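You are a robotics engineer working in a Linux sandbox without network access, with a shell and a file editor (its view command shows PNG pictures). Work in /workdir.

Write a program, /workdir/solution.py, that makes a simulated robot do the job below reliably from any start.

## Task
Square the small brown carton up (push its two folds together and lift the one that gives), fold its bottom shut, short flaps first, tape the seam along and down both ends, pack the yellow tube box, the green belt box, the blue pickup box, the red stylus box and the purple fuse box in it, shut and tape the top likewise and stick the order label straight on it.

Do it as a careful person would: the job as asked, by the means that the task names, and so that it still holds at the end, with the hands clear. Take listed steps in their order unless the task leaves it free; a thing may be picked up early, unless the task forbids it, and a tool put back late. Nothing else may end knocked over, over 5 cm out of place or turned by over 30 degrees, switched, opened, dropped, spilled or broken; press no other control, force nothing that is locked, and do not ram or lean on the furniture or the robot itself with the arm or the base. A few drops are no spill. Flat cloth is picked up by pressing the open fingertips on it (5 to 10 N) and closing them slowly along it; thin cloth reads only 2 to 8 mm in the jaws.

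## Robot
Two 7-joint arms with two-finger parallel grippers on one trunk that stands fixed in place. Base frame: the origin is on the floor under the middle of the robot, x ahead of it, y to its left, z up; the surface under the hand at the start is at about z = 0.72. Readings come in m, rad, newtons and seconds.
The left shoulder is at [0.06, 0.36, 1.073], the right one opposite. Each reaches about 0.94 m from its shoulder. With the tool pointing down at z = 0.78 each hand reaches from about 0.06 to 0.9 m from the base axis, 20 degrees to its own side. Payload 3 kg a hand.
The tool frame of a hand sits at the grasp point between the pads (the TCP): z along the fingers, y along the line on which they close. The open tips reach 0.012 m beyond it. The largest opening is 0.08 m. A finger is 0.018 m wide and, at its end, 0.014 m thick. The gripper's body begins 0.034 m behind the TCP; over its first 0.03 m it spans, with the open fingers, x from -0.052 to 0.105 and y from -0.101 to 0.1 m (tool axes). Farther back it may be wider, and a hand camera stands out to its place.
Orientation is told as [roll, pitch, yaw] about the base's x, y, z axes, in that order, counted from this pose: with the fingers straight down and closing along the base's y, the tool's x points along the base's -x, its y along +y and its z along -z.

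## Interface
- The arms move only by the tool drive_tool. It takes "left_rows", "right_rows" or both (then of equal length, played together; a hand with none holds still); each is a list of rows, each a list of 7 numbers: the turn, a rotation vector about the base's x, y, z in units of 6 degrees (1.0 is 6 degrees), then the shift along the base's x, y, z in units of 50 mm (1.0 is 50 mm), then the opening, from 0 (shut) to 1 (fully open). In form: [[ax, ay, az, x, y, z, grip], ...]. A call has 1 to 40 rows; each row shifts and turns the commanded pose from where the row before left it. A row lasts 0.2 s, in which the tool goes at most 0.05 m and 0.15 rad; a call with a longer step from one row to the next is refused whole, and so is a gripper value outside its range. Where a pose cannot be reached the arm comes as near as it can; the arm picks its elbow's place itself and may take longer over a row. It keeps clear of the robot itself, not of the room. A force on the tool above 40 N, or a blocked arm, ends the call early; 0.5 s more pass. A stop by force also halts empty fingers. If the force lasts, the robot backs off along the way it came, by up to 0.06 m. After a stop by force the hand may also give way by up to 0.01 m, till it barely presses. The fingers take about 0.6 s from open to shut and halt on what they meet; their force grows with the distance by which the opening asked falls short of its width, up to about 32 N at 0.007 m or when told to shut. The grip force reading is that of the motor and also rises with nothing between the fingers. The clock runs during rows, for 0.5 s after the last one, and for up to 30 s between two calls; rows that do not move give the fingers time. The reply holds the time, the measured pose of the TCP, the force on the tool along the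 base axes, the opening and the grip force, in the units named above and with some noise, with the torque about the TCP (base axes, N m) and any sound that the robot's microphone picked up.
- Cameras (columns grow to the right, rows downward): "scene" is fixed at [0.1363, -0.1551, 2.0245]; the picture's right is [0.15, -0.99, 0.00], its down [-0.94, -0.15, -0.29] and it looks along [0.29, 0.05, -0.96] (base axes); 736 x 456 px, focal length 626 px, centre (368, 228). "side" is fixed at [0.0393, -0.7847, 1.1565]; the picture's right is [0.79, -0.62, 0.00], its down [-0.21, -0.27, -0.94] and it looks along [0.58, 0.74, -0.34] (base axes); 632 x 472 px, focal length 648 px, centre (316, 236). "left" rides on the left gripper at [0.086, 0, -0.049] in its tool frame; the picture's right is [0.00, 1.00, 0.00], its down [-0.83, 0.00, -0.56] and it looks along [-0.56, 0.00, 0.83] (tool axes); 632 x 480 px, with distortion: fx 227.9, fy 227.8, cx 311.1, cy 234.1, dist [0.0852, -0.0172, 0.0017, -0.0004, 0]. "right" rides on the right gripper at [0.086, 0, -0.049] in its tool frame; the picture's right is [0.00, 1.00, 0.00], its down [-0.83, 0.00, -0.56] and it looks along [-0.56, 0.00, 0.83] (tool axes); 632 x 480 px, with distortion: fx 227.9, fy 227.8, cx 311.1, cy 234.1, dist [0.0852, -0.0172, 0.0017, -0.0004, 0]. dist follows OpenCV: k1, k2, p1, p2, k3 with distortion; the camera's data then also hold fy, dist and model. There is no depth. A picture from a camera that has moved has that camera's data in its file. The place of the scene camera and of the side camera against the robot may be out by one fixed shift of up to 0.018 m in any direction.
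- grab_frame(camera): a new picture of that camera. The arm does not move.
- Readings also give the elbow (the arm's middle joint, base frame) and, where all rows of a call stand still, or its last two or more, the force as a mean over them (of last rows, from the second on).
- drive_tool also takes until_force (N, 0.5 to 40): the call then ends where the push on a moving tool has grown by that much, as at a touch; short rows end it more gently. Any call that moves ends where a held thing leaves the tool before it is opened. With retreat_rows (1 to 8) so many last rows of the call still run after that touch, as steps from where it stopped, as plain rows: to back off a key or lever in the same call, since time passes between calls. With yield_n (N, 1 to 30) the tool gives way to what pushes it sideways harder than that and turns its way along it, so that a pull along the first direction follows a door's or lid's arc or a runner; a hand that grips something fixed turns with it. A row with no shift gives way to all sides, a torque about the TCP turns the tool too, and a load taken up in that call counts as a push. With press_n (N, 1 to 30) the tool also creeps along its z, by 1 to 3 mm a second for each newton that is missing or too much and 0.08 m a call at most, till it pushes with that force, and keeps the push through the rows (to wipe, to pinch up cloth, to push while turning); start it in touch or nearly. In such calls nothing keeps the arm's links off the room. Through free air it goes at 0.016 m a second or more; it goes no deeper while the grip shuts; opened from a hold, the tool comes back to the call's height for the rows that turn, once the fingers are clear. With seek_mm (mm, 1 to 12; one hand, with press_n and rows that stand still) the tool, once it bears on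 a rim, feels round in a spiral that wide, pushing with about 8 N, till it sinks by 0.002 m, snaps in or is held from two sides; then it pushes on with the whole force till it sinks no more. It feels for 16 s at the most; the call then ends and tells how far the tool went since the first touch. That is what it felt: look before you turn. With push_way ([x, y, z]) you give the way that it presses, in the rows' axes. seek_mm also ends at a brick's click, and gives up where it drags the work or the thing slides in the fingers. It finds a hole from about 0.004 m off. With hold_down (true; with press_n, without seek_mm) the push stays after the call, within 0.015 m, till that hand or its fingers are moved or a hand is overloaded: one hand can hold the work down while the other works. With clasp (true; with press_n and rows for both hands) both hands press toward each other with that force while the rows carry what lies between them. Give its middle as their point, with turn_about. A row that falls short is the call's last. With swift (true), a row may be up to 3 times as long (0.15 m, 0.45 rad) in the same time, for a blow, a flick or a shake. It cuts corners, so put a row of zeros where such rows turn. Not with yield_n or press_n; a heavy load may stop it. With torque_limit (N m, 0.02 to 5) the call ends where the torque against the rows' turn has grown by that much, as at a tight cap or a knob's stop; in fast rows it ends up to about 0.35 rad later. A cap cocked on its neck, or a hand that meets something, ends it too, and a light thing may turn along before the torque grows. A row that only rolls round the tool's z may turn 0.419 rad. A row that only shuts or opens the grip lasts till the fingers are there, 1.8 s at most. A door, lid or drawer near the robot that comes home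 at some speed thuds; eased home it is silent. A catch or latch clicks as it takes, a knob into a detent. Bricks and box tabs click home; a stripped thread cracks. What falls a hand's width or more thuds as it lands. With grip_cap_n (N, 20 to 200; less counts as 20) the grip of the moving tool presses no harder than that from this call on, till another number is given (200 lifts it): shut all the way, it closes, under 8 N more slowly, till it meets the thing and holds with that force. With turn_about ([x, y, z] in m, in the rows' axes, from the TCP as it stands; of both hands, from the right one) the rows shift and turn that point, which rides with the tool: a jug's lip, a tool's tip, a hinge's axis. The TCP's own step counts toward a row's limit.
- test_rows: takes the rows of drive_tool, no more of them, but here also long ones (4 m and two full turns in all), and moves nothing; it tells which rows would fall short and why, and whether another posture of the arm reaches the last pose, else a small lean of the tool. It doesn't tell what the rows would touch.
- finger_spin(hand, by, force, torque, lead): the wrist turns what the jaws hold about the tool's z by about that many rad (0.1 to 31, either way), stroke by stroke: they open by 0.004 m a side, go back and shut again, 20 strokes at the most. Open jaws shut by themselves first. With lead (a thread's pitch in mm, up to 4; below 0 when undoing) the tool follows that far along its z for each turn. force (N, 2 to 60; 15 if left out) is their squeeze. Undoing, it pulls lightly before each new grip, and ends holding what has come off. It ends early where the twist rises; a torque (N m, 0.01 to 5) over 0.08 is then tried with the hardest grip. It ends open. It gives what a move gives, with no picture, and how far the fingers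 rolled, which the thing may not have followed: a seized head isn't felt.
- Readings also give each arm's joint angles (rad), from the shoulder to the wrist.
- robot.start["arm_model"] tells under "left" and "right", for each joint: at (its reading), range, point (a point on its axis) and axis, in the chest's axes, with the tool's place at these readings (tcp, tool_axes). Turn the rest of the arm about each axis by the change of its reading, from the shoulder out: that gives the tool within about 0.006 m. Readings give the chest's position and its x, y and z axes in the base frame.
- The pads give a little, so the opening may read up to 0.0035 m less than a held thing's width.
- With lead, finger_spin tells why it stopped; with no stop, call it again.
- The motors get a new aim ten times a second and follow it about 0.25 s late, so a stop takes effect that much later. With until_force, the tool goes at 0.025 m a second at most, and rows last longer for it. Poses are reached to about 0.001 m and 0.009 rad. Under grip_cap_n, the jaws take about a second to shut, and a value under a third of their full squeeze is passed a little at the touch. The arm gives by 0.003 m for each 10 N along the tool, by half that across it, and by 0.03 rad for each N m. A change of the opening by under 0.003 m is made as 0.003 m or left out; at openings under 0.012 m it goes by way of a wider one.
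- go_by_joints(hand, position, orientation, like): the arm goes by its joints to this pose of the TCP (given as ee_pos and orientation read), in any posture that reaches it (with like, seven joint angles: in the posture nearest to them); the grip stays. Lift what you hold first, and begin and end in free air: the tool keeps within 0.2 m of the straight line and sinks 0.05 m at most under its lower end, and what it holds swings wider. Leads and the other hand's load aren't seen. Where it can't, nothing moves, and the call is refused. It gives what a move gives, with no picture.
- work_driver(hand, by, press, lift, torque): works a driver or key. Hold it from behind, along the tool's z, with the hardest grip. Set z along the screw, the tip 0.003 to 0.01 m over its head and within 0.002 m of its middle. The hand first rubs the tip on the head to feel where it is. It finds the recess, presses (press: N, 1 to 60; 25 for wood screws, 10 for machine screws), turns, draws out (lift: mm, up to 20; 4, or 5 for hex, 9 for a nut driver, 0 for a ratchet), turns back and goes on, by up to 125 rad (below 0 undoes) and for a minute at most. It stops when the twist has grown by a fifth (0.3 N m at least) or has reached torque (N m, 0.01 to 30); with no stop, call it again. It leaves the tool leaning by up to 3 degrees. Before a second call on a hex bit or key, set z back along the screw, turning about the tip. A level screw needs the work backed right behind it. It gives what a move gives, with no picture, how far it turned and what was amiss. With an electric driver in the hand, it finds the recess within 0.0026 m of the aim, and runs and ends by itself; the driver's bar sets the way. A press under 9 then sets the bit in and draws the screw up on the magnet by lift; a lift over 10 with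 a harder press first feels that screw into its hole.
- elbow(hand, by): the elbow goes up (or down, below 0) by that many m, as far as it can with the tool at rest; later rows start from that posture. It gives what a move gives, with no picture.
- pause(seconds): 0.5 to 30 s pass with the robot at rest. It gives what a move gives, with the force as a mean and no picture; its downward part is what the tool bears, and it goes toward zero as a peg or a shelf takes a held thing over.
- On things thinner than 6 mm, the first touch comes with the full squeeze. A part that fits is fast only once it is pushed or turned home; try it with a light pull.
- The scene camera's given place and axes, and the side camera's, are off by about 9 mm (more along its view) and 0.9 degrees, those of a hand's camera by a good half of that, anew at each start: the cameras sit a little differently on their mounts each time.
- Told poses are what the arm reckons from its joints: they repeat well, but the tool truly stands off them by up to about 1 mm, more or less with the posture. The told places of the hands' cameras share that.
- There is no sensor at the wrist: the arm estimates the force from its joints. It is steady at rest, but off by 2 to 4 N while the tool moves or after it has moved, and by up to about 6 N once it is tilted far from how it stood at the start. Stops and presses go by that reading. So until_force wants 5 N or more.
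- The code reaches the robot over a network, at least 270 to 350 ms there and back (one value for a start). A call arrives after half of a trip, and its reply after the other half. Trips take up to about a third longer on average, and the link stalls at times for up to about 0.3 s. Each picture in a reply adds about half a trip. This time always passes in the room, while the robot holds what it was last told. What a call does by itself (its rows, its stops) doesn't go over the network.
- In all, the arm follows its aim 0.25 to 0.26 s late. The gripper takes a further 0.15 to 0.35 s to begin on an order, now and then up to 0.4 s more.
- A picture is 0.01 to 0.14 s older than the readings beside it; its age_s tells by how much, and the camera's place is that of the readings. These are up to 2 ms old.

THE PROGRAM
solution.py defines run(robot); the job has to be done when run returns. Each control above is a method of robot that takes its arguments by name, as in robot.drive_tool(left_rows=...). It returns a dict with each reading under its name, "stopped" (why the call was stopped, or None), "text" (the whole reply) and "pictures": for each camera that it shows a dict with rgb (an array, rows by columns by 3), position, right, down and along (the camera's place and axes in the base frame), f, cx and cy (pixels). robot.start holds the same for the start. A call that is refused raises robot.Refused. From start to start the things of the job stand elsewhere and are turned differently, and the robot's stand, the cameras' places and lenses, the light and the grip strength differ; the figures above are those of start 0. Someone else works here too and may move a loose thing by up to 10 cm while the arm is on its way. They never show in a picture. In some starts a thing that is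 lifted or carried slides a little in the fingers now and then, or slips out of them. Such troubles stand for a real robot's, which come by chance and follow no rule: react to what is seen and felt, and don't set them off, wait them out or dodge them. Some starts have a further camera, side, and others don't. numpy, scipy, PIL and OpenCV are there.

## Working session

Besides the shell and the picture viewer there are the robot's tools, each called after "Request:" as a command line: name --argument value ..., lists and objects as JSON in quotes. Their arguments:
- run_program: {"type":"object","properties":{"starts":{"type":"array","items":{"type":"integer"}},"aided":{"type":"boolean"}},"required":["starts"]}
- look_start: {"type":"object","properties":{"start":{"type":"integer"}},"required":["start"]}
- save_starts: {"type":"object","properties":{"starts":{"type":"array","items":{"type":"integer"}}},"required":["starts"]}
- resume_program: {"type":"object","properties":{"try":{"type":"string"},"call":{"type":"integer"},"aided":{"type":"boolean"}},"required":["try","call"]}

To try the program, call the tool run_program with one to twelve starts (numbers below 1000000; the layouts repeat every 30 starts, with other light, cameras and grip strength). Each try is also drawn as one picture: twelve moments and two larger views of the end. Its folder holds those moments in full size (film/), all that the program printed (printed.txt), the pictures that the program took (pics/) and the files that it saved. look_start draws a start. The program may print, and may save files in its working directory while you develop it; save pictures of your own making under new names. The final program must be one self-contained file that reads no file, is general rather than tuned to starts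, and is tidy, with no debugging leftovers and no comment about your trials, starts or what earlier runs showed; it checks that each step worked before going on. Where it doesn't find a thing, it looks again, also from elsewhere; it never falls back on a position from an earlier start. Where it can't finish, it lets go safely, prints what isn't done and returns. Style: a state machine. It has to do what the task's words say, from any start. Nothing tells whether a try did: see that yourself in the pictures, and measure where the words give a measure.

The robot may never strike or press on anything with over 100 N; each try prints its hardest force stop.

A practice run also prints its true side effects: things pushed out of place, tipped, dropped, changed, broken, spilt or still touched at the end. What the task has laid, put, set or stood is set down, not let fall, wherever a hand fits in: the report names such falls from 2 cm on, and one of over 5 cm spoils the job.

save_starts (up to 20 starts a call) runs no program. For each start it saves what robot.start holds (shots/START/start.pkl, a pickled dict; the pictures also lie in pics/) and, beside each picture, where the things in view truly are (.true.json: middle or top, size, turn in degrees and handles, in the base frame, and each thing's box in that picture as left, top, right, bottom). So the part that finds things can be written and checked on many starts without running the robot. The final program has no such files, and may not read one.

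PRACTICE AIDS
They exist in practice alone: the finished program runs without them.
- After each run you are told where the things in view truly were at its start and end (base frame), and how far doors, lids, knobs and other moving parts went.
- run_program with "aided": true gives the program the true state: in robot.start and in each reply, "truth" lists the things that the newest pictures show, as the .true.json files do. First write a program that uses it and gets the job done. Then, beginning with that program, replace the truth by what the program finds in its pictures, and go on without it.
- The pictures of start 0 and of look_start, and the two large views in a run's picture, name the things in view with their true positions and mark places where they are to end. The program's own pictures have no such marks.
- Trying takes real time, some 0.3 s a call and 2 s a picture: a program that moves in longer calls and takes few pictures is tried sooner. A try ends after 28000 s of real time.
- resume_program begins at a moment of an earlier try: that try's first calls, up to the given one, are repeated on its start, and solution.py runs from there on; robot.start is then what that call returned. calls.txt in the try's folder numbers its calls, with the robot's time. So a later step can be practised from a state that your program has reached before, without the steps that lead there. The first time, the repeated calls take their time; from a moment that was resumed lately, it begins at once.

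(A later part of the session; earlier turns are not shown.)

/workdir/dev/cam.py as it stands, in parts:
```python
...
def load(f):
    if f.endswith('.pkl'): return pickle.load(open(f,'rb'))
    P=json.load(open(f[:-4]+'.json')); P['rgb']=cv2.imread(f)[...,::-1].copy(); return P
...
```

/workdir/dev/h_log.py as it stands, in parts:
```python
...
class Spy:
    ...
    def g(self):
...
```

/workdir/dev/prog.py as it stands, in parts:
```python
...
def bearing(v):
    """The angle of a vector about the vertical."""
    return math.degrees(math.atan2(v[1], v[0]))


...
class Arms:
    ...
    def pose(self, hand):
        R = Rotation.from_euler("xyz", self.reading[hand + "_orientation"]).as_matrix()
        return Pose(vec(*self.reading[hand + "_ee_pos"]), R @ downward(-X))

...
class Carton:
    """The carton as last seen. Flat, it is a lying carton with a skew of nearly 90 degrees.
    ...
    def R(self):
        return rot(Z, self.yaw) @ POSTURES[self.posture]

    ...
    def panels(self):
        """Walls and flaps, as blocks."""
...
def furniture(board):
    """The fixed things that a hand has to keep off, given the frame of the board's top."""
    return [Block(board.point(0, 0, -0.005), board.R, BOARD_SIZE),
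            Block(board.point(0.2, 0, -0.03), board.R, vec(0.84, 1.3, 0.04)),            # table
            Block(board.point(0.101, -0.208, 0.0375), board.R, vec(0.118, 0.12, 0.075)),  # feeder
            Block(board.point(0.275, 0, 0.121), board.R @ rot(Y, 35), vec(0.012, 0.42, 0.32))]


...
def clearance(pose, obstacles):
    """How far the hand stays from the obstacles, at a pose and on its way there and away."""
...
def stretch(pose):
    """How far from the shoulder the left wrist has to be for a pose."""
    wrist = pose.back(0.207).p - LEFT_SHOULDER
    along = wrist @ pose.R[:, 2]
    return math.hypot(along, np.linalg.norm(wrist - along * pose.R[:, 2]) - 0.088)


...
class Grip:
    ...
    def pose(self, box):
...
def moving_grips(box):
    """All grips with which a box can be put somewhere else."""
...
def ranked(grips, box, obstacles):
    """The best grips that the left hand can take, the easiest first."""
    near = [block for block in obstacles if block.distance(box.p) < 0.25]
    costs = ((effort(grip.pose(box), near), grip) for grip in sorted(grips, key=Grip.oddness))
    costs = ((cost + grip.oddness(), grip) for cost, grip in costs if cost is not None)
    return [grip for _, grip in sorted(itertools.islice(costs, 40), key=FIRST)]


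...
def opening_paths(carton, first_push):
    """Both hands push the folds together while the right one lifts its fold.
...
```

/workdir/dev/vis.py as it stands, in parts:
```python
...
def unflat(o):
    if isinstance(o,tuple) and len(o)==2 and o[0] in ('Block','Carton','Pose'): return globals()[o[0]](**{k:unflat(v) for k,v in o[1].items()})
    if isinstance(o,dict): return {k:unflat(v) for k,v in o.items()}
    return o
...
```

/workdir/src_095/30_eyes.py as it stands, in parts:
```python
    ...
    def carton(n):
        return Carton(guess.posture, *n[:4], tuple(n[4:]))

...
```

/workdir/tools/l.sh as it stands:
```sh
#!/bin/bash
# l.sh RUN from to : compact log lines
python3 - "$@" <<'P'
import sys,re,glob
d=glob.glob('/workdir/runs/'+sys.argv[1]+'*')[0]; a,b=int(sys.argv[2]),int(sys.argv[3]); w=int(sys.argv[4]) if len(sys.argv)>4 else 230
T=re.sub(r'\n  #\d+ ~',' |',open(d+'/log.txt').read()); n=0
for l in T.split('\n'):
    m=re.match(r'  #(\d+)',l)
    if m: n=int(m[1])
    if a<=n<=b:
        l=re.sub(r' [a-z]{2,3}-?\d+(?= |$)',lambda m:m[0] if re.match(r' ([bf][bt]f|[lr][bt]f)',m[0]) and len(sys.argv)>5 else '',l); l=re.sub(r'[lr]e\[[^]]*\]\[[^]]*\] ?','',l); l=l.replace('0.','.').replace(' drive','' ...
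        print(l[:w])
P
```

```bash
cd /workdir; for r in 090_start2016 076_start66 090_start2011 076_start61; do echo == $r; cat runs/$r/printed.txt | head -5; awk '/\] pack/{c++} c>=1&&c<=2' runs/$r/log.txt | grep -v ' ~ ' | cut -c1-110 | head -14; done; tools/l.sh 100_start3006 8 40 140 | head -12
```

```text
== 090_start2016
In 'fold_long': a pose was out of reach
While withdrawing: a pose was out of reach
In 'pack': stopped in row 6 (left hand): the held thing left the tool; the commanded pose is now the measured one
The carton is packed, taped and labelled.
[21] pack t=338 upright 0.610 -0.121 y89.0 s-3 [  1   1 -84 -83]
  #111 t341 drive r[0.6053,-0.3713,1.0192]F[-2,0,-1]w0.0801  C[0.611,-0.19,0.775]y179t90 btf-82 bw93 ftf-83 lt
  #113 t345 drive l[0.8065,0.1461,0.8323]F[1,0,1]w0.057  C[0.611,-0.19,0.775]y179t90 btf-82 bw93 ftf-83 lbf90 
  see find_box [0.6, 0.43, 0.71, 0.59, 0.43, 0.71, 0.16, 0.42] 1s ('yellow', [85.4, 8.6, 74.2], 'yaw110', 'til
  #116 t348 drive l[0.8244,0.1258,0.7776]F[2,-1,3]w0.057  C[0.611,-0.19,0.775]y179t90 bbf90 btf-82 bw93 ftf-83
  #117 t351 drive l[0.8332,0.1145,0.7514]F[2,0,1]w0.057  C[0.611,-0.19,0.775]y179t90 bbf90 btf-82 bw93 ftf-83 
  #118 t353 drive l[0.8337,0.1147,0.7508]F[2,-1,1]w0.0334  C[0.611,-0.19,0.775]y179t90 bbf90 btf-82 bw93 ftf-8
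  #119 t355 drive l[0.8328,0.1143,0.9289]F[2,-1,1]w0.0334  C[0.611,-0.19,0.775]y179t90 btf-82 bw93 ftf-83 ltf0
  #120 t358 drive l[0.772,0.3561,0.9292]F[3,0,1]w0.033  C[0.611,-0.19,0.775]y179t90 fbf90 ftf-83 ltf0 lw87 rtf
  #121 t360 drive l[0.7725,0.3563,0.7698]F[3,-3,2]w0.033  C[0.611,-0.19,0.775]y179t90 fbf90 ftf-83 ltf0 lw87 r
  #122 t363 drive l[0.772,0.3571,0.7503]F[2,-4,2]w0.033  C[0.611,-0.19,0.775]y179t90 fbf90 ftf-83 ltf0 lw87 rt
  #123 t366 drive l[0.7719,0.3743,0.9593]F[4,-2,1]w0.0429  C[0.611,-0.19,0.775]y179t90 fbf90 ftf-83 ltf0 lw87 
[22] pack t=366 upright 0.610 -0.121 y89.0 s-3 [  1   1 -84 -83]
  #125 t368 drive l[0.7719,0.3284,0.8446]F[0,0,0]w0.0519  C[0.611,-0.19,0.775]y179t90 fbf90 ftf-83 ltf0 lw87 r
== 076_start66
In 'pack': a pose was out of reach
In 'inspect_label': the label is not straight on the carton
In 'label': the label is not in sight
In 'label': the label is not in sight
In 'label': the label is not in sight
[18] pack t=287 upright 0.610 -0.127 y88.2 s-3 [  0   1 -84 -83]
  #93 t290 drive r[0.6027,-0.3767,1.0204]F[-1,-2,1]w0.0801  C[0.61,-0.194,0.775]y179t90 btf-82 bw93 ftf-83 ltf
  #95 t294 drive l[0.8102,0.1462,0.8306]F[0,0,0]w0.0574  C[0.61,-0.194,0.775]y179t90 btf-82 bw93 ftf-83 lbf90 
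  see find_box [0.52, 0.75, 0.52, 0.75, 0.14, 0.38, 0.48, 0.68] 1s ('yellow', [85.5, 8.5, 74.2], 'yaw110', 'ti
  #98 t298 drive l[0.8289,0.1259,0.7786]F[-1,-1,0]w0.0574  C[0.61,-0.194,0.775]y179t90 btf-82 bw93 ftf-83 lbf9
  #99 t301 drive l[0.837,0.1133,0.7524]F[-1,-2,0]w0.0574  C[0.61,-0.194,0.775]y179t90 bbf90 btf-82 bw93 ftf-83
  #100 t303 drive l[0.837,0.1142,0.7543]F[0,-3,3]w0.033  C[0.61,-0.194,0.775]y179t90 bbf90 btf-82 bw93 ftf-83 
  #101 t305 drive l[0.8364,0.1136,0.9304]F[0,0,0]w0.033  C[0.61,-0.194,0.775]y179t90 btf-82 bw93 ftf-83 ltf0 l
  #102 t308 drive l[0.526,0.2599,0.93]F[1,0,1]w0.033  C[0.61,-0.194,0.775]y179t90 btf-82 bw93 ftf-83 ltf0 rtf1
  #103 t310 drive l[0.5274,0.2589,0.8211]F[-1,-1,0]w0.033  left hand out of reach, approached as far as the ar
  TROUBLE a pose was out of reach
  #104 t314 drive l[0.8359,0.1135,0.9407]F[-1,-1,0]w0.033  C[0.61,-0.194,0.775]y179t90 btf-82 bw93 ftf-83 ltf0
  #105 t316 drive l[0.8359,0.1127,0.7722]F[-1,0,0]w0.033  C[0.61,-0.194,0.775]y179t90 bbf90 btf-82 bw93 ftf-83
  #106 t318 drive l[0.8363,0.1126,0.7623]F[-2,0,0]w0.033 stopped in row 5 (left hand): the force on the tool c
== 090_start2011
In 'square': stopped in row 24 (right hand): the force on the tool passed its limit at 40 N (the readings are from after the stop); the commanded pose is now the measured one
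In 'pack': the green belt box is not between the fingers
In 'pack': stopped in row 10 (left hand): the held thing left the tool; the commanded pose is now the measured one
The carton is packed, taped and labelled.
[21] pack t=323 upright 0.613 0.019 y89.2 s-3 [  0   3 -83 -82]
  #104 t326 drive r[0.61,-0.2316,1.0196]F[4,2,1]w0.0796  C[0.613,-0.051,0.775]y179t90 btf-82 bw93 ftf-82 ltf1 
  #106 t330 drive l[0.8393,0.2957,0.8337]F[-1,2,-1]w0.052  C[0.613,-0.051,0.775]y179t90 btf-82 bw93 ftf-82 ltf
  see find_box [0.75, 0.75, 0.75, 0.75, 0.75, 0.75, 0.51, 0.52] 2s ('yellow', [85.8, 28.6, 74.2], 'yaw65', 'ti
  #109 t334 drive l[0.8569,0.3041,0.777]F[-1,0,-1]w0.052  C[0.613,-0.051,0.775]y179t90 btf-82 ftf-82 ltf1 lw87
  #110 t336 drive l[0.8645,0.3112,0.7481]F[0,1,-1]w0.052  C[0.613,-0.051,0.775]y179t90 btf-82 ftf-82 ltf1 lw87
  #111 t338 drive l[0.8651,0.3104,0.7485]F[0,1,-1]w0.0342  C[0.613,-0.051,0.775]y179t90 btf-82 ftf-82 ltf1 lw8
  #112 t340 drive l[0.8643,0.3109,0.9289]F[0,0,-2]w0.0342  C[0.613,-0.051,0.775]y179t90 btf-82 fbf90 ftf-82 lt
  #113 t342 drive l[0.7745,0.4862,0.9304]F[-1,0,-1]w0.0342  C[0.613,-0.051,0.775]y179t90 fbf90 ftf-82 ltf1 lw8
  #114 t344 drive l[0.7741,0.4856,0.7711]F[0,0,-1]w0.0342  C[0.613,-0.051,0.775]y179t90 fbf90 ftf-82 ltf1 lw87
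  #115 t346 drive l[0.7743,0.4858,0.7516]F[0,0,-1]w0.0342  C[0.613,-0.051,0.775]y179t90 fbf90 ftf-82 ltf1 lw87
  #116 t349 drive l[0.774,0.4763,0.9597]F[-1,1,0]w0.0442  C[0.613,-0.051,0.775]y179t90 fbf90 ftf-82 ltf1 lw87 
[22] pack t=349 upright 0.613 0.019 y89.2 s-3 [  0   3 -83 -82]
  #118 t352 drive l[0.7742,0.4678,0.8447]F[0,0,0]w0.0522  C[0.613,-0.051,0.775]y179t90 fbf90 ftf-82 ltf1 lw87 
== 076_start61
In 'pack': the blue pickup box is not between the fingers
The carton is packed, taped and labelled.
[16] pack t=251 upright 0.610 0.017 y89.6 s-3 [ -1   2 -83 -84]
  #77 t254 drive r[0.608,-0.233,1.0205]F[0,1,1]w0.0799  C[0.611,-0.052,0.775]y180t90 btf-82 bw93 ftf-83 ltf0 l
  #79 t258 drive l[0.8417,0.295,0.8345]F[0,0,2]w0.0522  C[0.611,-0.052,0.775]y180t90 btf-82 bw93 ftf-83 ltf0 l
  see find_box [0.75, 0.75, 0.75, 0.75, 0.51, 0.51, 0.63, 0.63] 2s ('yellow', [85.8, 28.6, 74.3], 'yaw64', 'ti
  #82 t262 drive l[0.8576,0.3038,0.7777]F[0,1,1]w0.0522  C[0.611,-0.052,0.775]y180t90 btf-82 ftf-83 ltf0 lw87 
  #83 t264 drive l[0.8651,0.3097,0.7491]F[0,1,2]w0.0522  C[0.611,-0.052,0.775]y180t90 btf-82 ftf-83 ltf0 lw87 
  #84 t267 drive l[0.8651,0.3102,0.749]F[0,0,1]w0.0333  C[0.611,-0.052,0.775]y180t90 btf-82 ftf-83 ltf0 lw87 r
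  #85 t269 drive l[0.8647,0.3107,0.9284]F[-1,2,0]w0.0333  C[0.611,-0.052,0.775]y180t90 btf-82 fbf90 ftf-83 ltf
  #86 t271 drive l[0.7378,0.4844,0.9289]F[0,0,1]w0.0333  C[0.611,-0.052,0.775]y180t90 fbf90 ftf-83 ltf0 lw87 r
  #87 t273 drive l[0.7385,0.4839,0.7716]F[0,-1,1]w0.0333  C[0.611,-0.052,0.775]y180t90 fbf90 ftf-83 ltf0 lw87 
  #88 t275 drive l[0.7388,0.4848,0.7517]F[0,0,2]w0.0333  C[0.611,-0.052,0.775]y180t90 fbf90 ftf-83 ltf0 lw87 r
  #89 t278 drive l[0.7382,0.4755,0.9598]F[0,0,0]w0.0433  C[0.611,-0.052,0.775]y180t90 fbf90 ftf-83 ltf0 lw87 r
[17] pack t=278 upright 0.610 0.017 y89.6 s-3 [ -1   2 -83 -84]
  #91 t280 drive l[0.7385,0.4667,0.8446]F[0,-1,1]w0.0522  C[0.611,-0.052,0.775]y180t90 fbf90 ftf-83 ltf0 lw87 
 #10 t38 r[.6326,-.4506,.9795]F[0,-1,0]w.08 C[.635,-.082,.732]y-90t0 | G0
 TROUBLE there is no way to take the yellow tube box
 #11 t41 l[.5899,.055,1.0597]F[1,-1,0]w.08 C[.635,-.082,.732]y-90t0 | G0
 #12 t43 r[.6328,-.4494,1.06]F[0,-1,1]w.08 C[.635,-.082,.732]y-90t0 | G0
[2] assess t=43 lying .634 -.150 y-.3 s88 [0 0 0 0]
 #13 t46 l[.6349,.0004,.9803]F[0,-1,1]w.08 r[.6333,-.3003,.9796]F[0,-1,-1]w.08 C[.635,-.082,.732]y-90t0 | G0
[3] clear t=46 lying .635 -.150 y-.2 s87 [0 0 0 0]
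 #16 t51 r[.6334,-.4496,.9792]F[-1,-1,1]w.08 C[.635,-.082,.732]y-90t0 | G0
 TROUBLE there is no way to take the yellow tube box
 #17 t54 l[.6341,.0009,1.0599]F[0,-3,1]w.08 C[.635,-.082,.732]y-90t0 | G0
 #18 t56 r[.6335,-.4494,1.0595]F[0,-1,-1]w.08 C[.635,-.082,.732]y-90t0 | G0
[4] assess t=56 lying .635 -.150 y-.2 s87 [0 0 0 0]
```

```bash
cd /workdir; cat dev/vis.py | head -50; grep -n "def " src/30_eyes.py; sed -n '/def find_box/,/def find_gun(/p' src/30_eyes.py
```

```text
"""Replays recorded pictures through the program's Eyes."""
import sys,os,pickle,time,glob; sys.path.insert(0,'/workdir')
from dev.data import *
exec(open('/workdir/dev/prog.py').read()); exec(open('/workdir/dev/h_truth.py').read().split('class TrueEyes')[0])
def unflat(o):
    if isinstance(o,tuple) and len(o)==2 and o[0] in ('Block','Carton','Pose'): return globals()[o[0]](**{k:unflat(v) for k,v in o[1].items()})
    if isinstance(o,dict): return {k:unflat(v) for k,v in o.items()}
    return o
class Replay:
    def __init__(s): s.robot=s; s.g={}
    def grab_frame(s,camera): return {'pictures':{camera:pic(s.g[camera]['path'])}}
    def pose(s,h): return unflat(next(iter(s.g.values()))['aim'])[h]
    def width(s,h): return s.pose(h).opening or 0.02
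def look(eyes,gs):
    eyes.arms.g={g['cam']:g for g in gs}; return eyes.look(*[g['cam'] for g in gs])
def groups(d):
    out=[]
    for g in grabs(d):
        if g['cam']=='scene': continue
        if out and len(out[-1])==1 and g['n']==out[-1][0]['n']+1 and g['cam']!=out[-1][0]['cam']: out[-1].append(g)
        else: out.append([g])
    return out
def surveyed(*pre):
    for d in runs(*(pre or ('05','06','07','08'))):
        try: G=groups(d)
        except Exception: continue
        if len(G)>=3 and all(g[0]['state']=='survey' and len(g)==2 for g in G[:3]): yield d,G
def calibrated(d,G,fresh=False):
    f='/workdir/cal/'+d.split('/')[-1]+'.pkl'; e=Eyes(Replay())
    if fresh or not os.path.exists(f):
        v=look(e,G[0]); b0=e.find_board(v); v+=look(e,G[1])+look(e,G[2]); _,b,c=e.calibrate(v,b0)
        pickle.dump((e.mounts,e.casts,vars(b0),vars(b),c and vars(c)),open(f,'wb'))
    e.mounts,e.casts,b0,b,c=pickle.load(open(f,'rb'))
    return e,Block(**b0),Block(**b),c and Carton(**c)
def draw(view,g,solids,color=(0,255,255),free=True,im=None,scale=1):
    if im is None: im=cv2.resize(cv2.imread(g['path']),None,fx=scale,fy=scale,interpolation=cv2.INTER_CUBIC)
    for p in contours(view,solids,free=free)[1]: cv2.circle(im,tuple(((p+0.5)*scale*8).astype(int).tolist()),6,color,-1,cv2.LINE_AA,3)
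    return im
from tools.mont import mont

def eyes_of(d):
    S=pickle.load(open(d+'/states.pkl','rb')); e=Eyes(Replay()); e.fits=[]; vars(e).update(unflat(S[-1]['eyes'])); return e,unflat(S[-1]['board'])
6:def hand_blocks(pose, opening):
16:def card_mask(view):
20:def table_mask(view):
24:def colour_mask(view, colour):
34:def level_frame(x, y, yaw, z=BOARD_TOP):
38:def plan(views, masks, middle, half, z, pitch):
48:def dense_places(views, masks, middle, half, z, window, least):
60:def colour_cast(views, board):
73:def region(view, block):
79:def hull_of(mask, more=0.0):
90:def box_hulls(views, colour, space):
116:def coverage(view, mask, points):
124:def flap_evidence(views, masks, carton):
146:def fit_carton(views, masks, guess, reaches):
148:    def carton(n):
151:    def scene(n):
162:def with_flaps_seen(views, masks, carton):
173:        def evidence(angle):
181:def measure_carton(views, masks, guess, flaps_known=False):
188:def carton_guesses(views, masks, expected, board):
206:def fit_box(hulls, guess, floor, tilt):
208:    def box(n):
219:def measure_box(hulls, size, board):
234:def fit_gun(views, guess, spread, reaches):
236:    def gun(n):
246:def fit_label(views, guess):
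256:    def label(n):
266:def tape_contrast(view, carton, near, up):
280:    def __init__(self, arms):
285:    def look(self, *hands):
303:    def find_board(self, views):
320:    def calibrate(self, views, board):
335:        def remounted(n):
338:        def scene(n):
354:    def find_carton(self, views, expected, board, flaps_known=False):
364:    def find_box(self, views, name, board, expected=None):
386:    def find_gun(self, views, board):
393:            def redness(gun):
407:    def find_gun_slide(self):
412:        def scene(slide):
420:    def find_label(self, views, board):
423:    def shows_inside(self, views, carton, name):
429:    def taped(self, views, carton):
431:        def contrast(near, up):
439:    def find_laid_label(self, views, carton):
    def find_box(self, views, name, board, expected=None):
        """A box, with its z axis upward and its other axes as near as can be to the expected."""
        item = ITEMS[name]
        masks = [colour_mask(view, item.colour) for view in views]
        places = dense_places(views, masks, board.point(0.03, 0.19, 0), (0.27, 0.4),
                              BOARD_TOP + 0.015, (0.044, 0.044), 0.04)
        side = 1.6 * max(item.size) + 0.03
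        best, box = 0.35, None
        for place in places:
            readings = box_hulls(views, item.colour, Block(place, np.eye(3), vec(side, side, 0.05)))
            for face, (k, hulls) in itertools.product(range(3), enumerate(readings)):
                doubt = 0.12 * (face > 0) + 0.018 * k       # boxes mostly lie on their usual face
                if hulls and best + doubt < 0.92:
                    support, found = measure_box(hulls, np.roll(item.size, face), board)
                    if support - doubt > best:
                        best, box = support - doubt, found
        if box is None or expected is None:
            return box
        turns = [Block(box.p, box.R @ rot(Z, 90 * k), box.size[[k % 2, 1 - k % 2, 2]])
                 for k in range(4)]
        return min(turns, key=lambda other: np.abs(other.corners() - expected.corners()).sum())

    def find_gun(self, views, board):
```

```bash
cd /workdir; export OMP_NUM_THREADS=1; cat > /tmp/f1.py <<'EOF'
from dev.vis import *
import time
for r in ('100_start3006','100_start2016','099_start3006','090_start2016'):
    S=pickle.load(open('runs/'+r+'/states.pkl','rb'))
    for s in ([S[1],S[-1]] if r=='100_start2016' else [S[1]]):
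        board=unflat(s['board']); carton=unflat(s['carton']); boxes=unflat(s['boxes']); n='yellow tube box'; b=boxes[n]
        others=[x for k,x in boxes.items() if x and k!=n]
        up=Carton('upright',0.61,-0.121,89,flaps=(0,0,-84,-84))
        out=[]
        for c in (carton,up):
            ob=furniture(board)+c.panels()+others; g=ranked(moving_grips(b),b,ob); out.append(len(g))
        print(r,b.p.round(4),round(bearing(b.R[:,0]),1),b.R[:,2].round(2),b.size,out,g[:1], s['truth'][n]['centre'],s['truth'][n].get('tilt'))
        if not g:
            G=moving_grips(b); st=np.array([max(stretch(x.pose(b)),stretch(x.pose(b)+Z*.1)) for x in G]); ok=[(round(clearance(x.pose(b),ob),4),round(v,3),x) for x,v in zip(G,st) if v<0.73]
            for o in sorted(ok,key=lambda o:-o[0])[:6]: print('   ',o, [round(clearance(o[2].pose(b),[k]),3) for k in furniture(board)+others])
EOF
python3 /tmp/f1.py 2>&1 | cut -c1-330 || true; PYTHONPATH=. python3 /tmp/f1.py 2>&1 | cut -c1-330
```

```text
100_start3006 [0.8502 0.0827 0.7433] -67.9 [-0.77 -0.31  0.56] [0.085 0.034 0.034] [0, 0] [] [0.854, 0.085, 0.742] 23
    (np.float64(0.0055), np.float64(0.714), Grip(quarter_turns=2, depth=0.014, offset=np.float64(-0.028500000000000004), pitch=0, roll=30, yaw=13, lean=(0.0, 0.0, 0.0))) [np.float64(0.006), np.float64(0.006), np.float64(0.322), np.float64(0.015), np.float64(0.045), np.float64(0.018), np.float64(0.104), np.float64(0.165)]
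    (np.float64(0.0044), np.float64(0.71), Grip(quarter_turns=2, depth=0.009, offset=np.float64(-0.028500000000000004), pitch=0, roll=30, yaw=13, lean=(0.0, 0.0, 0.0))) [np.float64(0.004), np.float64(0.009), np.float64(0.321), np.float64(0.018), np.float64(0.046), np.float64(0.022), np.float64(0.103), np.float64(0.163)]
    (np.float64(0.0014), np.float64(0.726), Grip(quarter_turns=2, depth=0.014, offset=np.float64(-0.028500000000000004), pitch=0, roll=30, yaw=0, lean=(0.0, 0.0, 0.0))) [np.float64(0.001), np.float64(0.003), np.float64(0.318), np.float64(0.004), np.float64(0.034), np.float64(0.031), np.float64(0.1), np.float64(0.16)]
    (np.float64(0.0013), np.float64(0.689), Grip(quarter_turns=0, depth=0.009, offset=np.float64(0.028500000000000004), pitch=18, roll=-30, yaw=13, lean=(0.0, 0.0, 0.0))) [np.float64(0.001), np.float64(0.005), np.float64(0.31), np.float64(0.026), np.float64(0.009), np.float64(0.06), np.float64(0.08), np.float64(0.126)]
    (np.float64(0.0013), np.float64(0.689), Grip(quarter_turns=2, depth=0.009, offset=np.float64(-0.028500000000000004), pitch=-18, roll=30, yaw=13, lean=(0.0, 0.0, 0.0))) [np.float64(0.001), np.float64(0.005), np.float64(0.355), np.float64(0.026), np.float64(0.009), np.float64(0.003), np.float64(0.08), np.float64(0.126)]
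    (np.float64(0.0012), np.float64(0.676), Grip(quarter_turns=0, depth=0.009, offset=np.float64(-0.028500000000000004), pitch=18, roll=-30, yaw=-13, lean=(0.0, 0.0, 0.0))) [np.float64(0.001), np.float64(0.011), np.float64(0.347), np.float64(0.045), np.float64(0.005), np.float64(0.022), np.float64(0.085), np.float64(0.133)]
100_start2016 [0.8521 0.0859 0.7417] 110.9 [0.34 0.13 0.93] [0.085 0.034 0.034] [30, 30] [Grip(quarter_turns=0, depth=0.014, offset=np.float64(0.028500000000000004), pitch=-35, roll=-20, yaw=13, lean=(0.0, 0.0, 0.0))] [0.854, 0.085, 0.742] 23
100_start2016 [0.8704 0.0671 0.737 ] -74.3 [ 0. -0.  1.] [0.085 0.034 0.034] [0, 0] [] [0.871, 0.066, 0.737] 90
    (np.float64(0.0117), np.float64(0.73), Grip(quarter_turns=0, depth=0.009, offset=np.float64(0.0), pitch=35, roll=0, yaw=0, lean=(0.0, 0.0, 0.0))) [np.float64(0.012), np.float64(0.02), np.float64(0.358), np.float64(0.02), np.float64(0.038), np.float64(0.036), np.float64(0.125), np.float64(0.174)]
    (np.float64(0.0116), np.float64(0.713), Grip(quarter_turns=0, depth=0.009, offset=np.float64(0.0), pitch=35, roll=0, yaw=13, lean=(0.0, 0.0, 0.0))) [np.float64(0.012), np.float64(0.02), np.float64(0.362), np.float64(0.016), np.float64(0.04), np.float64(0.038), np.float64(0.118), np.float64(0.168)]
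    (np.float64(0.0108), np.float64(0.718), Grip(quarter_turns=0, depth=0.009, offset=np.float64(-0.028500000000000004), pitch=35, roll=-10, yaw=13, lean=(0.0, 0.0, 0.0))) [np.float64(0.012), np.float64(0.011), np.float64(0.391), np.float64(0.041), np.float64(0.037), np.float64(0.013), np.float64(0.118), np.float64(0.167)]
    (np.float64(0.0107), np.float64(0.72), Grip(quarter_turns=0, depth=0.009, offset=np.float64(-0.028500000000000004), pitch=18, roll=0, yaw=13, lean=(0.0, 0.0, 0.0))) [np.float64(0.012), np.float64(0.022), np.float64(0.359), np.float64(0.011), np.float64(0.038), np.float64(0.033), np.float64(0.119), np.float64(0.168)]
    (np.float64(0.0106), np.float64(0.722), Grip(quarter_turns=0, depth=0.009, offset=np.float64(0.0), pitch=50, roll=0, yaw=0, lean=(0.0, 0.0, 0.0))) [np.float64(0.011), np.float64(0.017), np.float64(0.387), np.float64(0.044), np.float64(0.031), np.float64(0.011), np.float64(0.12), np.float64(0.168)]
    (np.float64(0.0098), np.float64(0.716), Grip(quarter_turns=0, depth=0.009, offset=np.float64(-0.028500000000000004), pitch=35, roll=0, yaw=0, lean=(0.0, 0.0, 0.0))) [np.float64(0.01), np.float64(0.02), np.float64(0.384), np.float64(0.04), np.float64(0.032), np.float64(0.014), np.float64(0.12), np.float64(0.169)]
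099_start3006 [0.8491 0.0831 0.7435] -69.6 [-0.76 -0.28  0.58] [0.085 0.034 0.034] [0, 0] [] [0.854, 0.085, 0.742] 23
    (np.float64(0.005), np.float64(0.712), Grip(quarter_turns=2, depth=0.014, offset=np.float64(-0.028500000000000004), pitch=0, roll=30, yaw=13, lean=(0.0, 0.0, 0.0))) [np.float64(0.005), np.float64(0.007), np.float64(0.328), np.float64(0.017), np.float64(0.042), np.float64(0.017), np.float64(0.103), np.float64(0.163)]
    (np.float64(0.002), np.float64(0.688), Grip(quarter_turns=0, depth=0.009, offset=np.float64(0.028500000000000004), pitch=18, roll=-30, yaw=13, lean=(0.0, 0.0, 0.0))) [np.float64(0.002), np.float64(0.007), np.float64(0.313), np.float64(0.028), np.float64(0.007), np.float64(0.058), np.float64(0.082), np.float64(0.127)]
    (np.float64(0.0019), np.float64(0.709), Grip(quarter_turns=0, depth=0.009, offset=np.float64(0.028500000000000004), pitch=0, roll=-30, yaw=13, lean=(0.0, 0.0, 0.0))) [np.float64(0.002), np.float64(0.01), np.float64(0.305), np.float64(0.003), np.float64(0.043), np.float64(0.072), np.float64(0.101), np.float64(0.161)]
    (np.float64(0.0019), np.float64(0.709), Grip(quarter_turns=2, depth=0.009, offset=np.float64(-0.028500000000000004), pitch=0, roll=30, yaw=13, lean=(0.0, 0.0, 0.0))) [np.float64(0.002), np.float64(0.01), np.float64(0.327), np.float64(0.02), np.float64(0.043), np.float64(0.02), np.float64(0.101), np.float64(0.161)]
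    (np.float64(0.0019), np.float64(0.688), Grip(quarter_turns=2, depth=0.009, offset=np.float64(-0.028500000000000004), pitch=-18, roll=30, yaw=13, lean=(0.0, 0.0, 0.0))) [np.float64(0.002), np.float64(0.007), np.float64(0.36), np.float64(0.028), np.float64(0.007), np.float64(0.002), np.float64(0.082), np.float64(0.127)]
    (np.float64(0.0017), np.float64(0.677), Grip(quarter_turns=0, depth=0.009, offset=np.float64(-0.028500000000000004), pitch=18, roll=-30, yaw=-13, lean=(0.0, 0.0, 0.0))) [np.float64(0.002), np.float64(0.012), np.float64(0.35), np.float64(0.048), np.float64(0.004), np.float64(0.021), np.float64(0.087), np.float64(0.135)]
090_start2016 [0.8519 0.0859 0.7418] 110.8 [0.34 0.12 0.93] [0.085 0.034 0.034] [31, 31] [Grip(quarter_turns=0, depth=0.014, offset=np.float64(0.028500000000000004), pitch=-35, roll=-20, yaw=13, lean=(0.0, 0.0, 0.0))] [0.854, 0.085, 0.742] 23
Traceback (most recent call last):
  File "/tmp/f1.py", line 1, in <module>
    from dev.vis import *
  File "/workdir/dev/vis.py", line 3, in <module>
    from dev.data import *
  File "/workdir/dev/data.py", line 2, in <module>
    import sys,glob,pickle,json,cv2,numpy as np
ModuleNotFoundError: No module named 'cv2'
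```

```bash
cd /workdir; export OMP_NUM_THREADS=1; cat > /tmp/f2.py <<'EOF'
from dev.vis import *
out=[]
for d in sorted(glob.glob('runs/0[89]*')+glob.glob('runs/1*')):
    try: S=pickle.load(open(d+'/states.pkl','rb'))
    except Exception: continue
    for s in S:
        if s['state']=='square':
            try: carton=unflat(s['carton']); boxes=unflat(s['boxes'])
            except Exception: continue
            P=opening_paths(carton,0.01)[0][2:]
            c=min((clearance(p,[b]),n[:3],i) for i,p in enumerate(P) for n,b in boxes.items() if b)
            out.append((round(c[0]*1000),c[1],c[2],round(carton.skew),d[5:].replace('_start','/')))
out.sort(); print(len(out)); print(out[:25]); print(np.percentile([o[0] for o in out],[10,50,90]))
EOF
python3 /tmp/f2.py | cut -c1-1500; sed -n '/^def fit_box/,/^def fit_gun/p;/^def box_hulls/,/^def coverage/p;/^def colour_mask/,/^def level_frame/p;/^def region/,/^def hull_of/p;/def shows_inside/,/def taped/p' src/30_eyes.py
```

```text
69
[(-5, 'red', 4, 63, '099/1025'), (5, 'red', 9, 87, '093/2026'), (5, 'red', 9, 87, '094/2026'), (5, 'red', 9, 87, '100/1021'), (5, 'red', 9, 88, '082/60'), (5, 'red', 9, 88, '090/2010'), (5, 'red', 9, 88, '090/2011'), (5, 'red', 9, 88, '090/2017'), (5, 'red', 9, 88, '093/2025'), (5, 'red', 9, 88, '096/3006'), (5, 'red', 9, 88, '099/3006'), (6, 'red', 9, 87, '090/2015'), (6, 'red', 9, 87, '099/1025'), (6, 'red', 9, 88, '082/80'), (6, 'red', 9, 88, '082/85'), (6, 'red', 9, 88, '088/2000'), (6, 'red', 9, 88, '088/2001'), (6, 'red', 9, 88, '088/2003'), (6, 'red', 9, 88, '088/2005'), (6, 'red', 9, 88, '088/2007'), (6, 'red', 9, 88, '088/2009'), (6, 'red', 9, 88, '090/2007'), (6, 'red', 9, 88, '090/2016'), (6, 'red', 9, 88, '093/2021'), (6, 'red', 9, 88, '093/2027')]
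[ 5. 17. 31.]
def colour_mask(view, colour):
    hue, tolerance, least = colour
    off = np.abs(wrap(np.degrees(np.arctan2(view.yellow, view.warm)) - hue))
    mask = (ramp(np.hypot(view.warm, view.yellow), 0.72 * least, 1.28 * least)
            * ramp(off, tolerance + 4, tolerance - 4))
    chroma = np.ptp(np.exp([view.light + view.warm, view.light, view.light - view.yellow]), axis=0)
    peak = cv2.dilate(chroma * mask, np.ones((5, 5)))
    return mask * ramp(chroma / (peak + 1), 0.4, 0.6)       # without the blur round bright patches


def level_frame(x, y, yaw, z=BOARD_TOP):
def region(view, block):
    """A mask of the part of a picture that a block would fill."""
    outline = cv2.convexHull(np.clip(view.project(block.corners()), -999, 9999).astype(np.int32))
    return cv2.fillConvexPoly(np.zeros(view.light.shape, np.uint8), outline, 1)


def hull_of(mask, more=0.0):
def box_hulls(views, colour, space):
    """Four readings of a box's outline within a space, each a list of views with their hulls.

    The first goes by its plain colour. The others add faint traces of the colour close by, all
    such traces, and glare.
    """
    readings = [], [], [], []
    for view in views:
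        inside = region(view, space) * view.shows(space.p[None])[0]
        plain = inside * colour_mask(view, colour)
        hull = hull_of(plain)
        if hull is None:
            continue
        light, *ground = (np.median(c[inside > 0]) for c in (view.light, view.warm, view.yellow))
        faint = inside * colour_mask(view.corrected(cast=vec(*ground)),
                                     (colour[0], colour[1] + 10, 0.2))
        close = cv2.distanceTransform((hull < 0.5).astype(np.uint8), cv2.DIST_L2,
                                      3) < 0.35 * math.sqrt(hull.sum())
        glare = inside * (view.light > light + 0.3) * (1 - card_mask(view))
        hulls = (hull, hull_of(np.maximum(plain, faint * close)), hull_of(np.maximum(plain, faint)),
                 hull_of(plain, glare))
        for reading, hull in zip(readings, hulls):
            reading += [(view, hull)] * (hull is not None)
    return readings


def coverage(view, mask, points):
def fit_box(hulls, guess, floor, tilt):
    """The support for the best box near a guess with its lowest corner on a floor, and that box."""
    def box(n):
        R = turn(n[2:]) @ guess.R
        height = (np.hypot(R[2], 0.02) - 0.02 * (1 - R[2] ** 2)) @ guess.size / 2
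        return Block(vec(n[0], n[1], floor + height), R, guess.size)

    numbers, support = fit(lambda n: [(view, hull, [box(n)]) for view, hull in hulls],
                           [*guess.p[:2], 0, 0, 0], [0.02, 0.02, tilt, tilt, 0.6],
                           (16, 12, 8, 6, 4, 3, 2, 2))
    return support, box(numbers)


def measure_box(hulls, size, board):
    """The support for the box that fills some hulls, level or tilted, and that box."""
    view, hull = max(hulls, key=lambda pair: pair[1].sum())
    place = view.ground(np.argwhere(hull > 0.5).mean(axis=0)[::-1], BOARD_TOP + size[2] / 2)
    off_board = replace(furniture(board)[0], size=BOARD_SIZE + Z).distance(place)
    floors = [BOARD_TOP] * int(off_board < 0.015) + [TABLE_TOP] * int(off_board > -0.015)
    support, level = max((fit_box(hulls, Block(place, rot(Z, yaw), size), floor, 1e-4)
                          for yaw in range(0, 180, 30) for floor in floors), key=FIRST)
    tilted_support, tilted = max(
        (fit_box(hulls, replace(level, R=rot(azimuth(angle), 16) @ level.R), floors[-1], 0.25)
         for angle in range(0, 360, 90)), key=FIRST)
    likely = -0.015 < off_board < 0.06 and tilted.R[2, 2] > 0.93    # astride the board's edge
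    return max((support, level), (tilted_support - (0.03 if likely else 0.25), tilted), key=FIRST)


def fit_gun(views, guess, spread, reaches):
    def shows_inside(self, views, carton, name):
        """Whether a box's colour shows within the carton."""
        bottom = Block(carton.point(0, 0, -0.05), rot(Z, carton.yaw), vec(0.11, 0.19, 0.05))
        return any(cv2.erode(colour_mask(view, ITEMS[name].colour) * region(view, bottom),
                             np.ones((3, 3))).sum() > 10 for view in views)

    def taped(self, views, carton):
```

```bash
cd /workdir; cat runs/095_start3000/printed.txt; grep -n "" runs/095_start3000/calls.txt | sed -n 148,164p | cut -c1-120; ls runs/095_start3000/pics | grep png | tail -42 | tr '\n' ' '
```

```text
In 'pack': the red stylus box is not between the fingers
The carton is packed, taped and labelled.
148:148 400.1 s drive_tool
149:149 404.0 s drive_tool
150:150 408.3 s drive_tool
151:151 409.6 s drive_tool
152:152 412.3 s drive_tool
153:153 414.4 s go_by_joints
154:154 414.8 s grab_frame
155:155 415.4 s grab_frame
156:156 417.8 s drive_tool
157:157 421.1 s drive_tool
158:158 421.5 s grab_frame
159:159 422.0 s test_rows
160:160 426.4 s drive_tool
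161:161 426.8 s grab_frame
162:162 428.4 s drive_tool
163:163 430.9 s drive_tool
164:164 433.4 s drive_tool
095_right.png 108_left.png 109_right.png 114_left.png 115_right.png 119_left.png 126_left.png 127_right.png 131_left.png 135_left.png 141_left.png 142_right.png 147_left.png 150_left.png 157_left.png 158_right.png 162_left.png 166_left.png 179_left.png 187_left.png 188_right.png 192_left.png 195_left.png 201_left.png 202_right.png 207_left.png 209_left.png 210_right.png 216_left.png 217_right.png 226_right.png 228_right.png 231_right.png 238_right.png 259_left.png 260_right.png 263_right.png 265_right.png 276_left.png 277_right.png 284_left.png 285_right.png 
```

```bash
cd /workdir; export OMP_NUM_THREADS=1; cat > /tmp/f3.py <<'EOF'
from dev.vis import *
import json
d='runs/095_start3000/pics/'
ims=[]
for n in ('147_left','150_left','162_left'):
    p=pic(d+n+'.png'); ims.append(cv2.imread(d+n+'.png')); print(n,np.round(p['position'],3))
cv2.imwrite('v/a.png',np.hstack(ims))
EOF
python3 /tmp/f3.py; sed -n '/^class Eyes/,/def find_board/p' src/30_eyes.py; sed -n '/^class View/,/def project/p' src/25_fit.py
```

```text
147_left [ 0.455 -0.13   1.009]
150_left [0.513 0.25  0.903]
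162_left [ 0.539 -0.105  1.01 ]
class Eyes:
    """Finds things with the two hand cameras."""

    def __init__(self, arms):
        self.arms = arms
        self.mounts = {hand: np.zeros(6) for hand in HANDS}
        self.casts = {hand: np.zeros(2) for hand in HANDS}

    def look(self, *hands):
        """New views from the cameras of these hands."""
        screens = [block for hand in HANDS
                   for block in hand_blocks(self.arms.pose(hand), self.arms.width(hand))]
        views = []
        for hand in hands:
            picture = self.arms.robot.grab_frame(camera=hand)["pictures"][hand]
            smooth = cv2.GaussianBlur(np.asarray(picture["rgb"], np.float32), (0, 0), 0.7)
            red, green, blue = cv2.split(np.log(smooth + 4))
            lens = np.array([[picture["f"], 0, picture["cx"]],
                             [0, picture.get("fy", picture["f"]), picture["cy"]], [0, 0, 1]])
            axes = frame(vec(*picture["along"]), vec(*picture["right"]))
            bend = vec(*picture.get("dist", [0] * 5))
            view = View(hand, vec(*picture["position"]), axes, lens, bend, green, red - green,
                        green - blue, screens)
            views.append(view.corrected(self.mounts[hand], self.casts[hand]))
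        return views

    def find_board(self, views):
class View:
    """A picture from a hand's camera."""
    hand: str
    p: np.ndarray           # the camera's place
    R: np.ndarray           # its axes: right, down, along
    lens: np.ndarray        # its matrix
    bend: np.ndarray        # and its distortion
    light: np.ndarray       # log of the green channel
    warm: np.ndarray        # log of red over green; 0 on the grey board
    yellow: np.ndarray      # log of green over blue; 0 on the grey board
    screens: list           # blocks that hide what is behind them

    def corrected(self, mount=np.zeros(6), cast=np.zeros(2)):
        """The view with an error of the camera's mount or a colour cast taken out."""
        view = replace(self, p=self.p + self.R @ mount[:3], R=self.R @ turn(mount[3:]))
        if cast.any():
            view.warm, view.yellow = self.warm - float(cast[0]), self.yellow - float(cast[1])
        return view

    def project(self, points):
```

View /workdir/v/a.png

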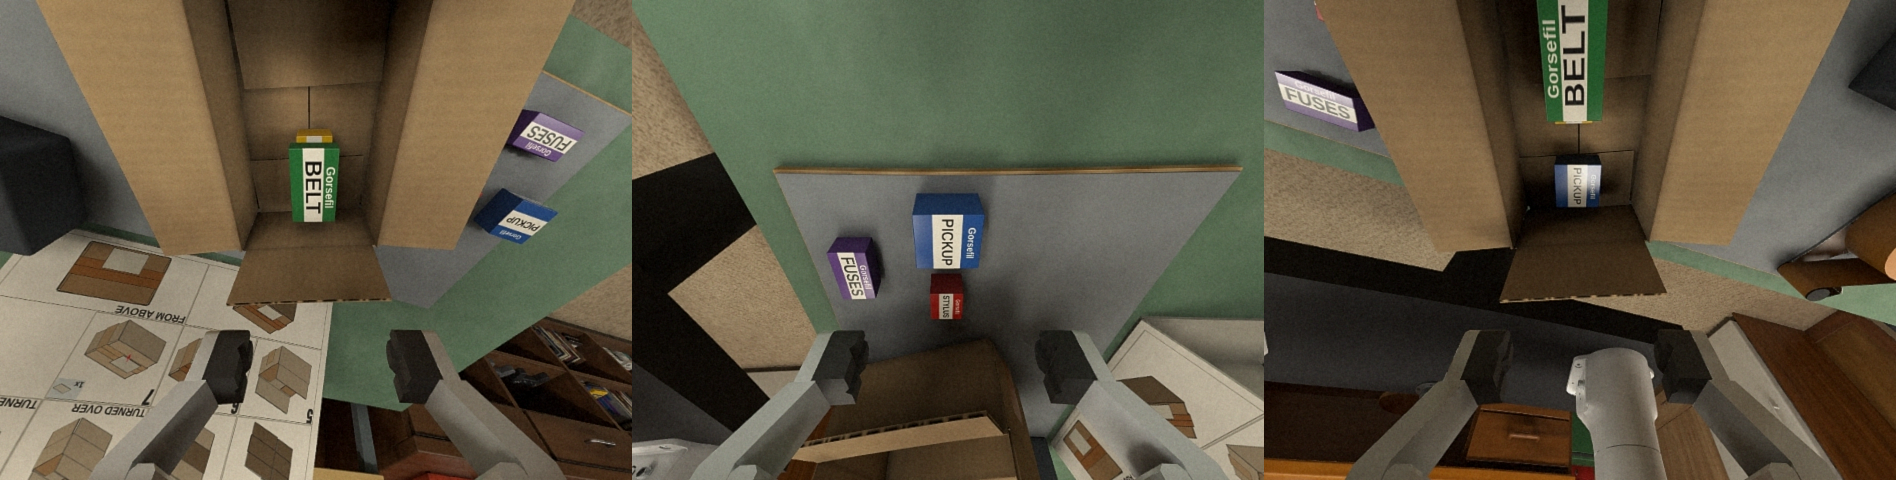

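```bash
cd /workdir; export OMP_NUM_THREADS=1; cat > /tmp/f3.py <<'EOF'
from dev.vis import *
d='runs/095_start3000/pics/'
ims=[cv2.imread(d+n+'.png') for n in ('166_left','179_left','187_left','192_left')]
cv2.imwrite('v/a.png',cv2.resize(np.vstack([np.hstack(ims[:2]),np.hstack(ims[2:])]),None,fx=.9,fy=.9,interpolation=cv2.INTER_AREA))
EOF
python3 /tmp/f3.py; sed -n 164,190p runs/095_start3000/calls.txt | tr '\n' ';'
```

```text
164 433.4 s drive_tool;165 435.4 s drive_tool;166 438.9 s drive_tool;167 439.2 s grab_frame;168 439.8 s grab_frame;169 442.0 s drive_tool;170 444.0 s drive_tool;171 446.7 s drive_tool;172 447.1 s grab_frame;173 450.5 s drive_tool;174 450.9 s grab_frame;175 451.5 s grab_frame;176 454.7 s drive_tool;177 462.9 s drive_tool;178 471.7 s drive_tool;179 474.2 s drive_tool;180 474.7 s grab_frame;181 475.2 s grab_frame;182 482.5 s drive_tool;183 485.6 s drive_tool;184 491.3 s drive_tool;185 493.9 s drive_tool;186 498.4 s drive_tool;187 501.2 s drive_tool;188 503.2 s drive_tool;189 503.5 s grab_frame;190 505.2 s drive_tool;
```

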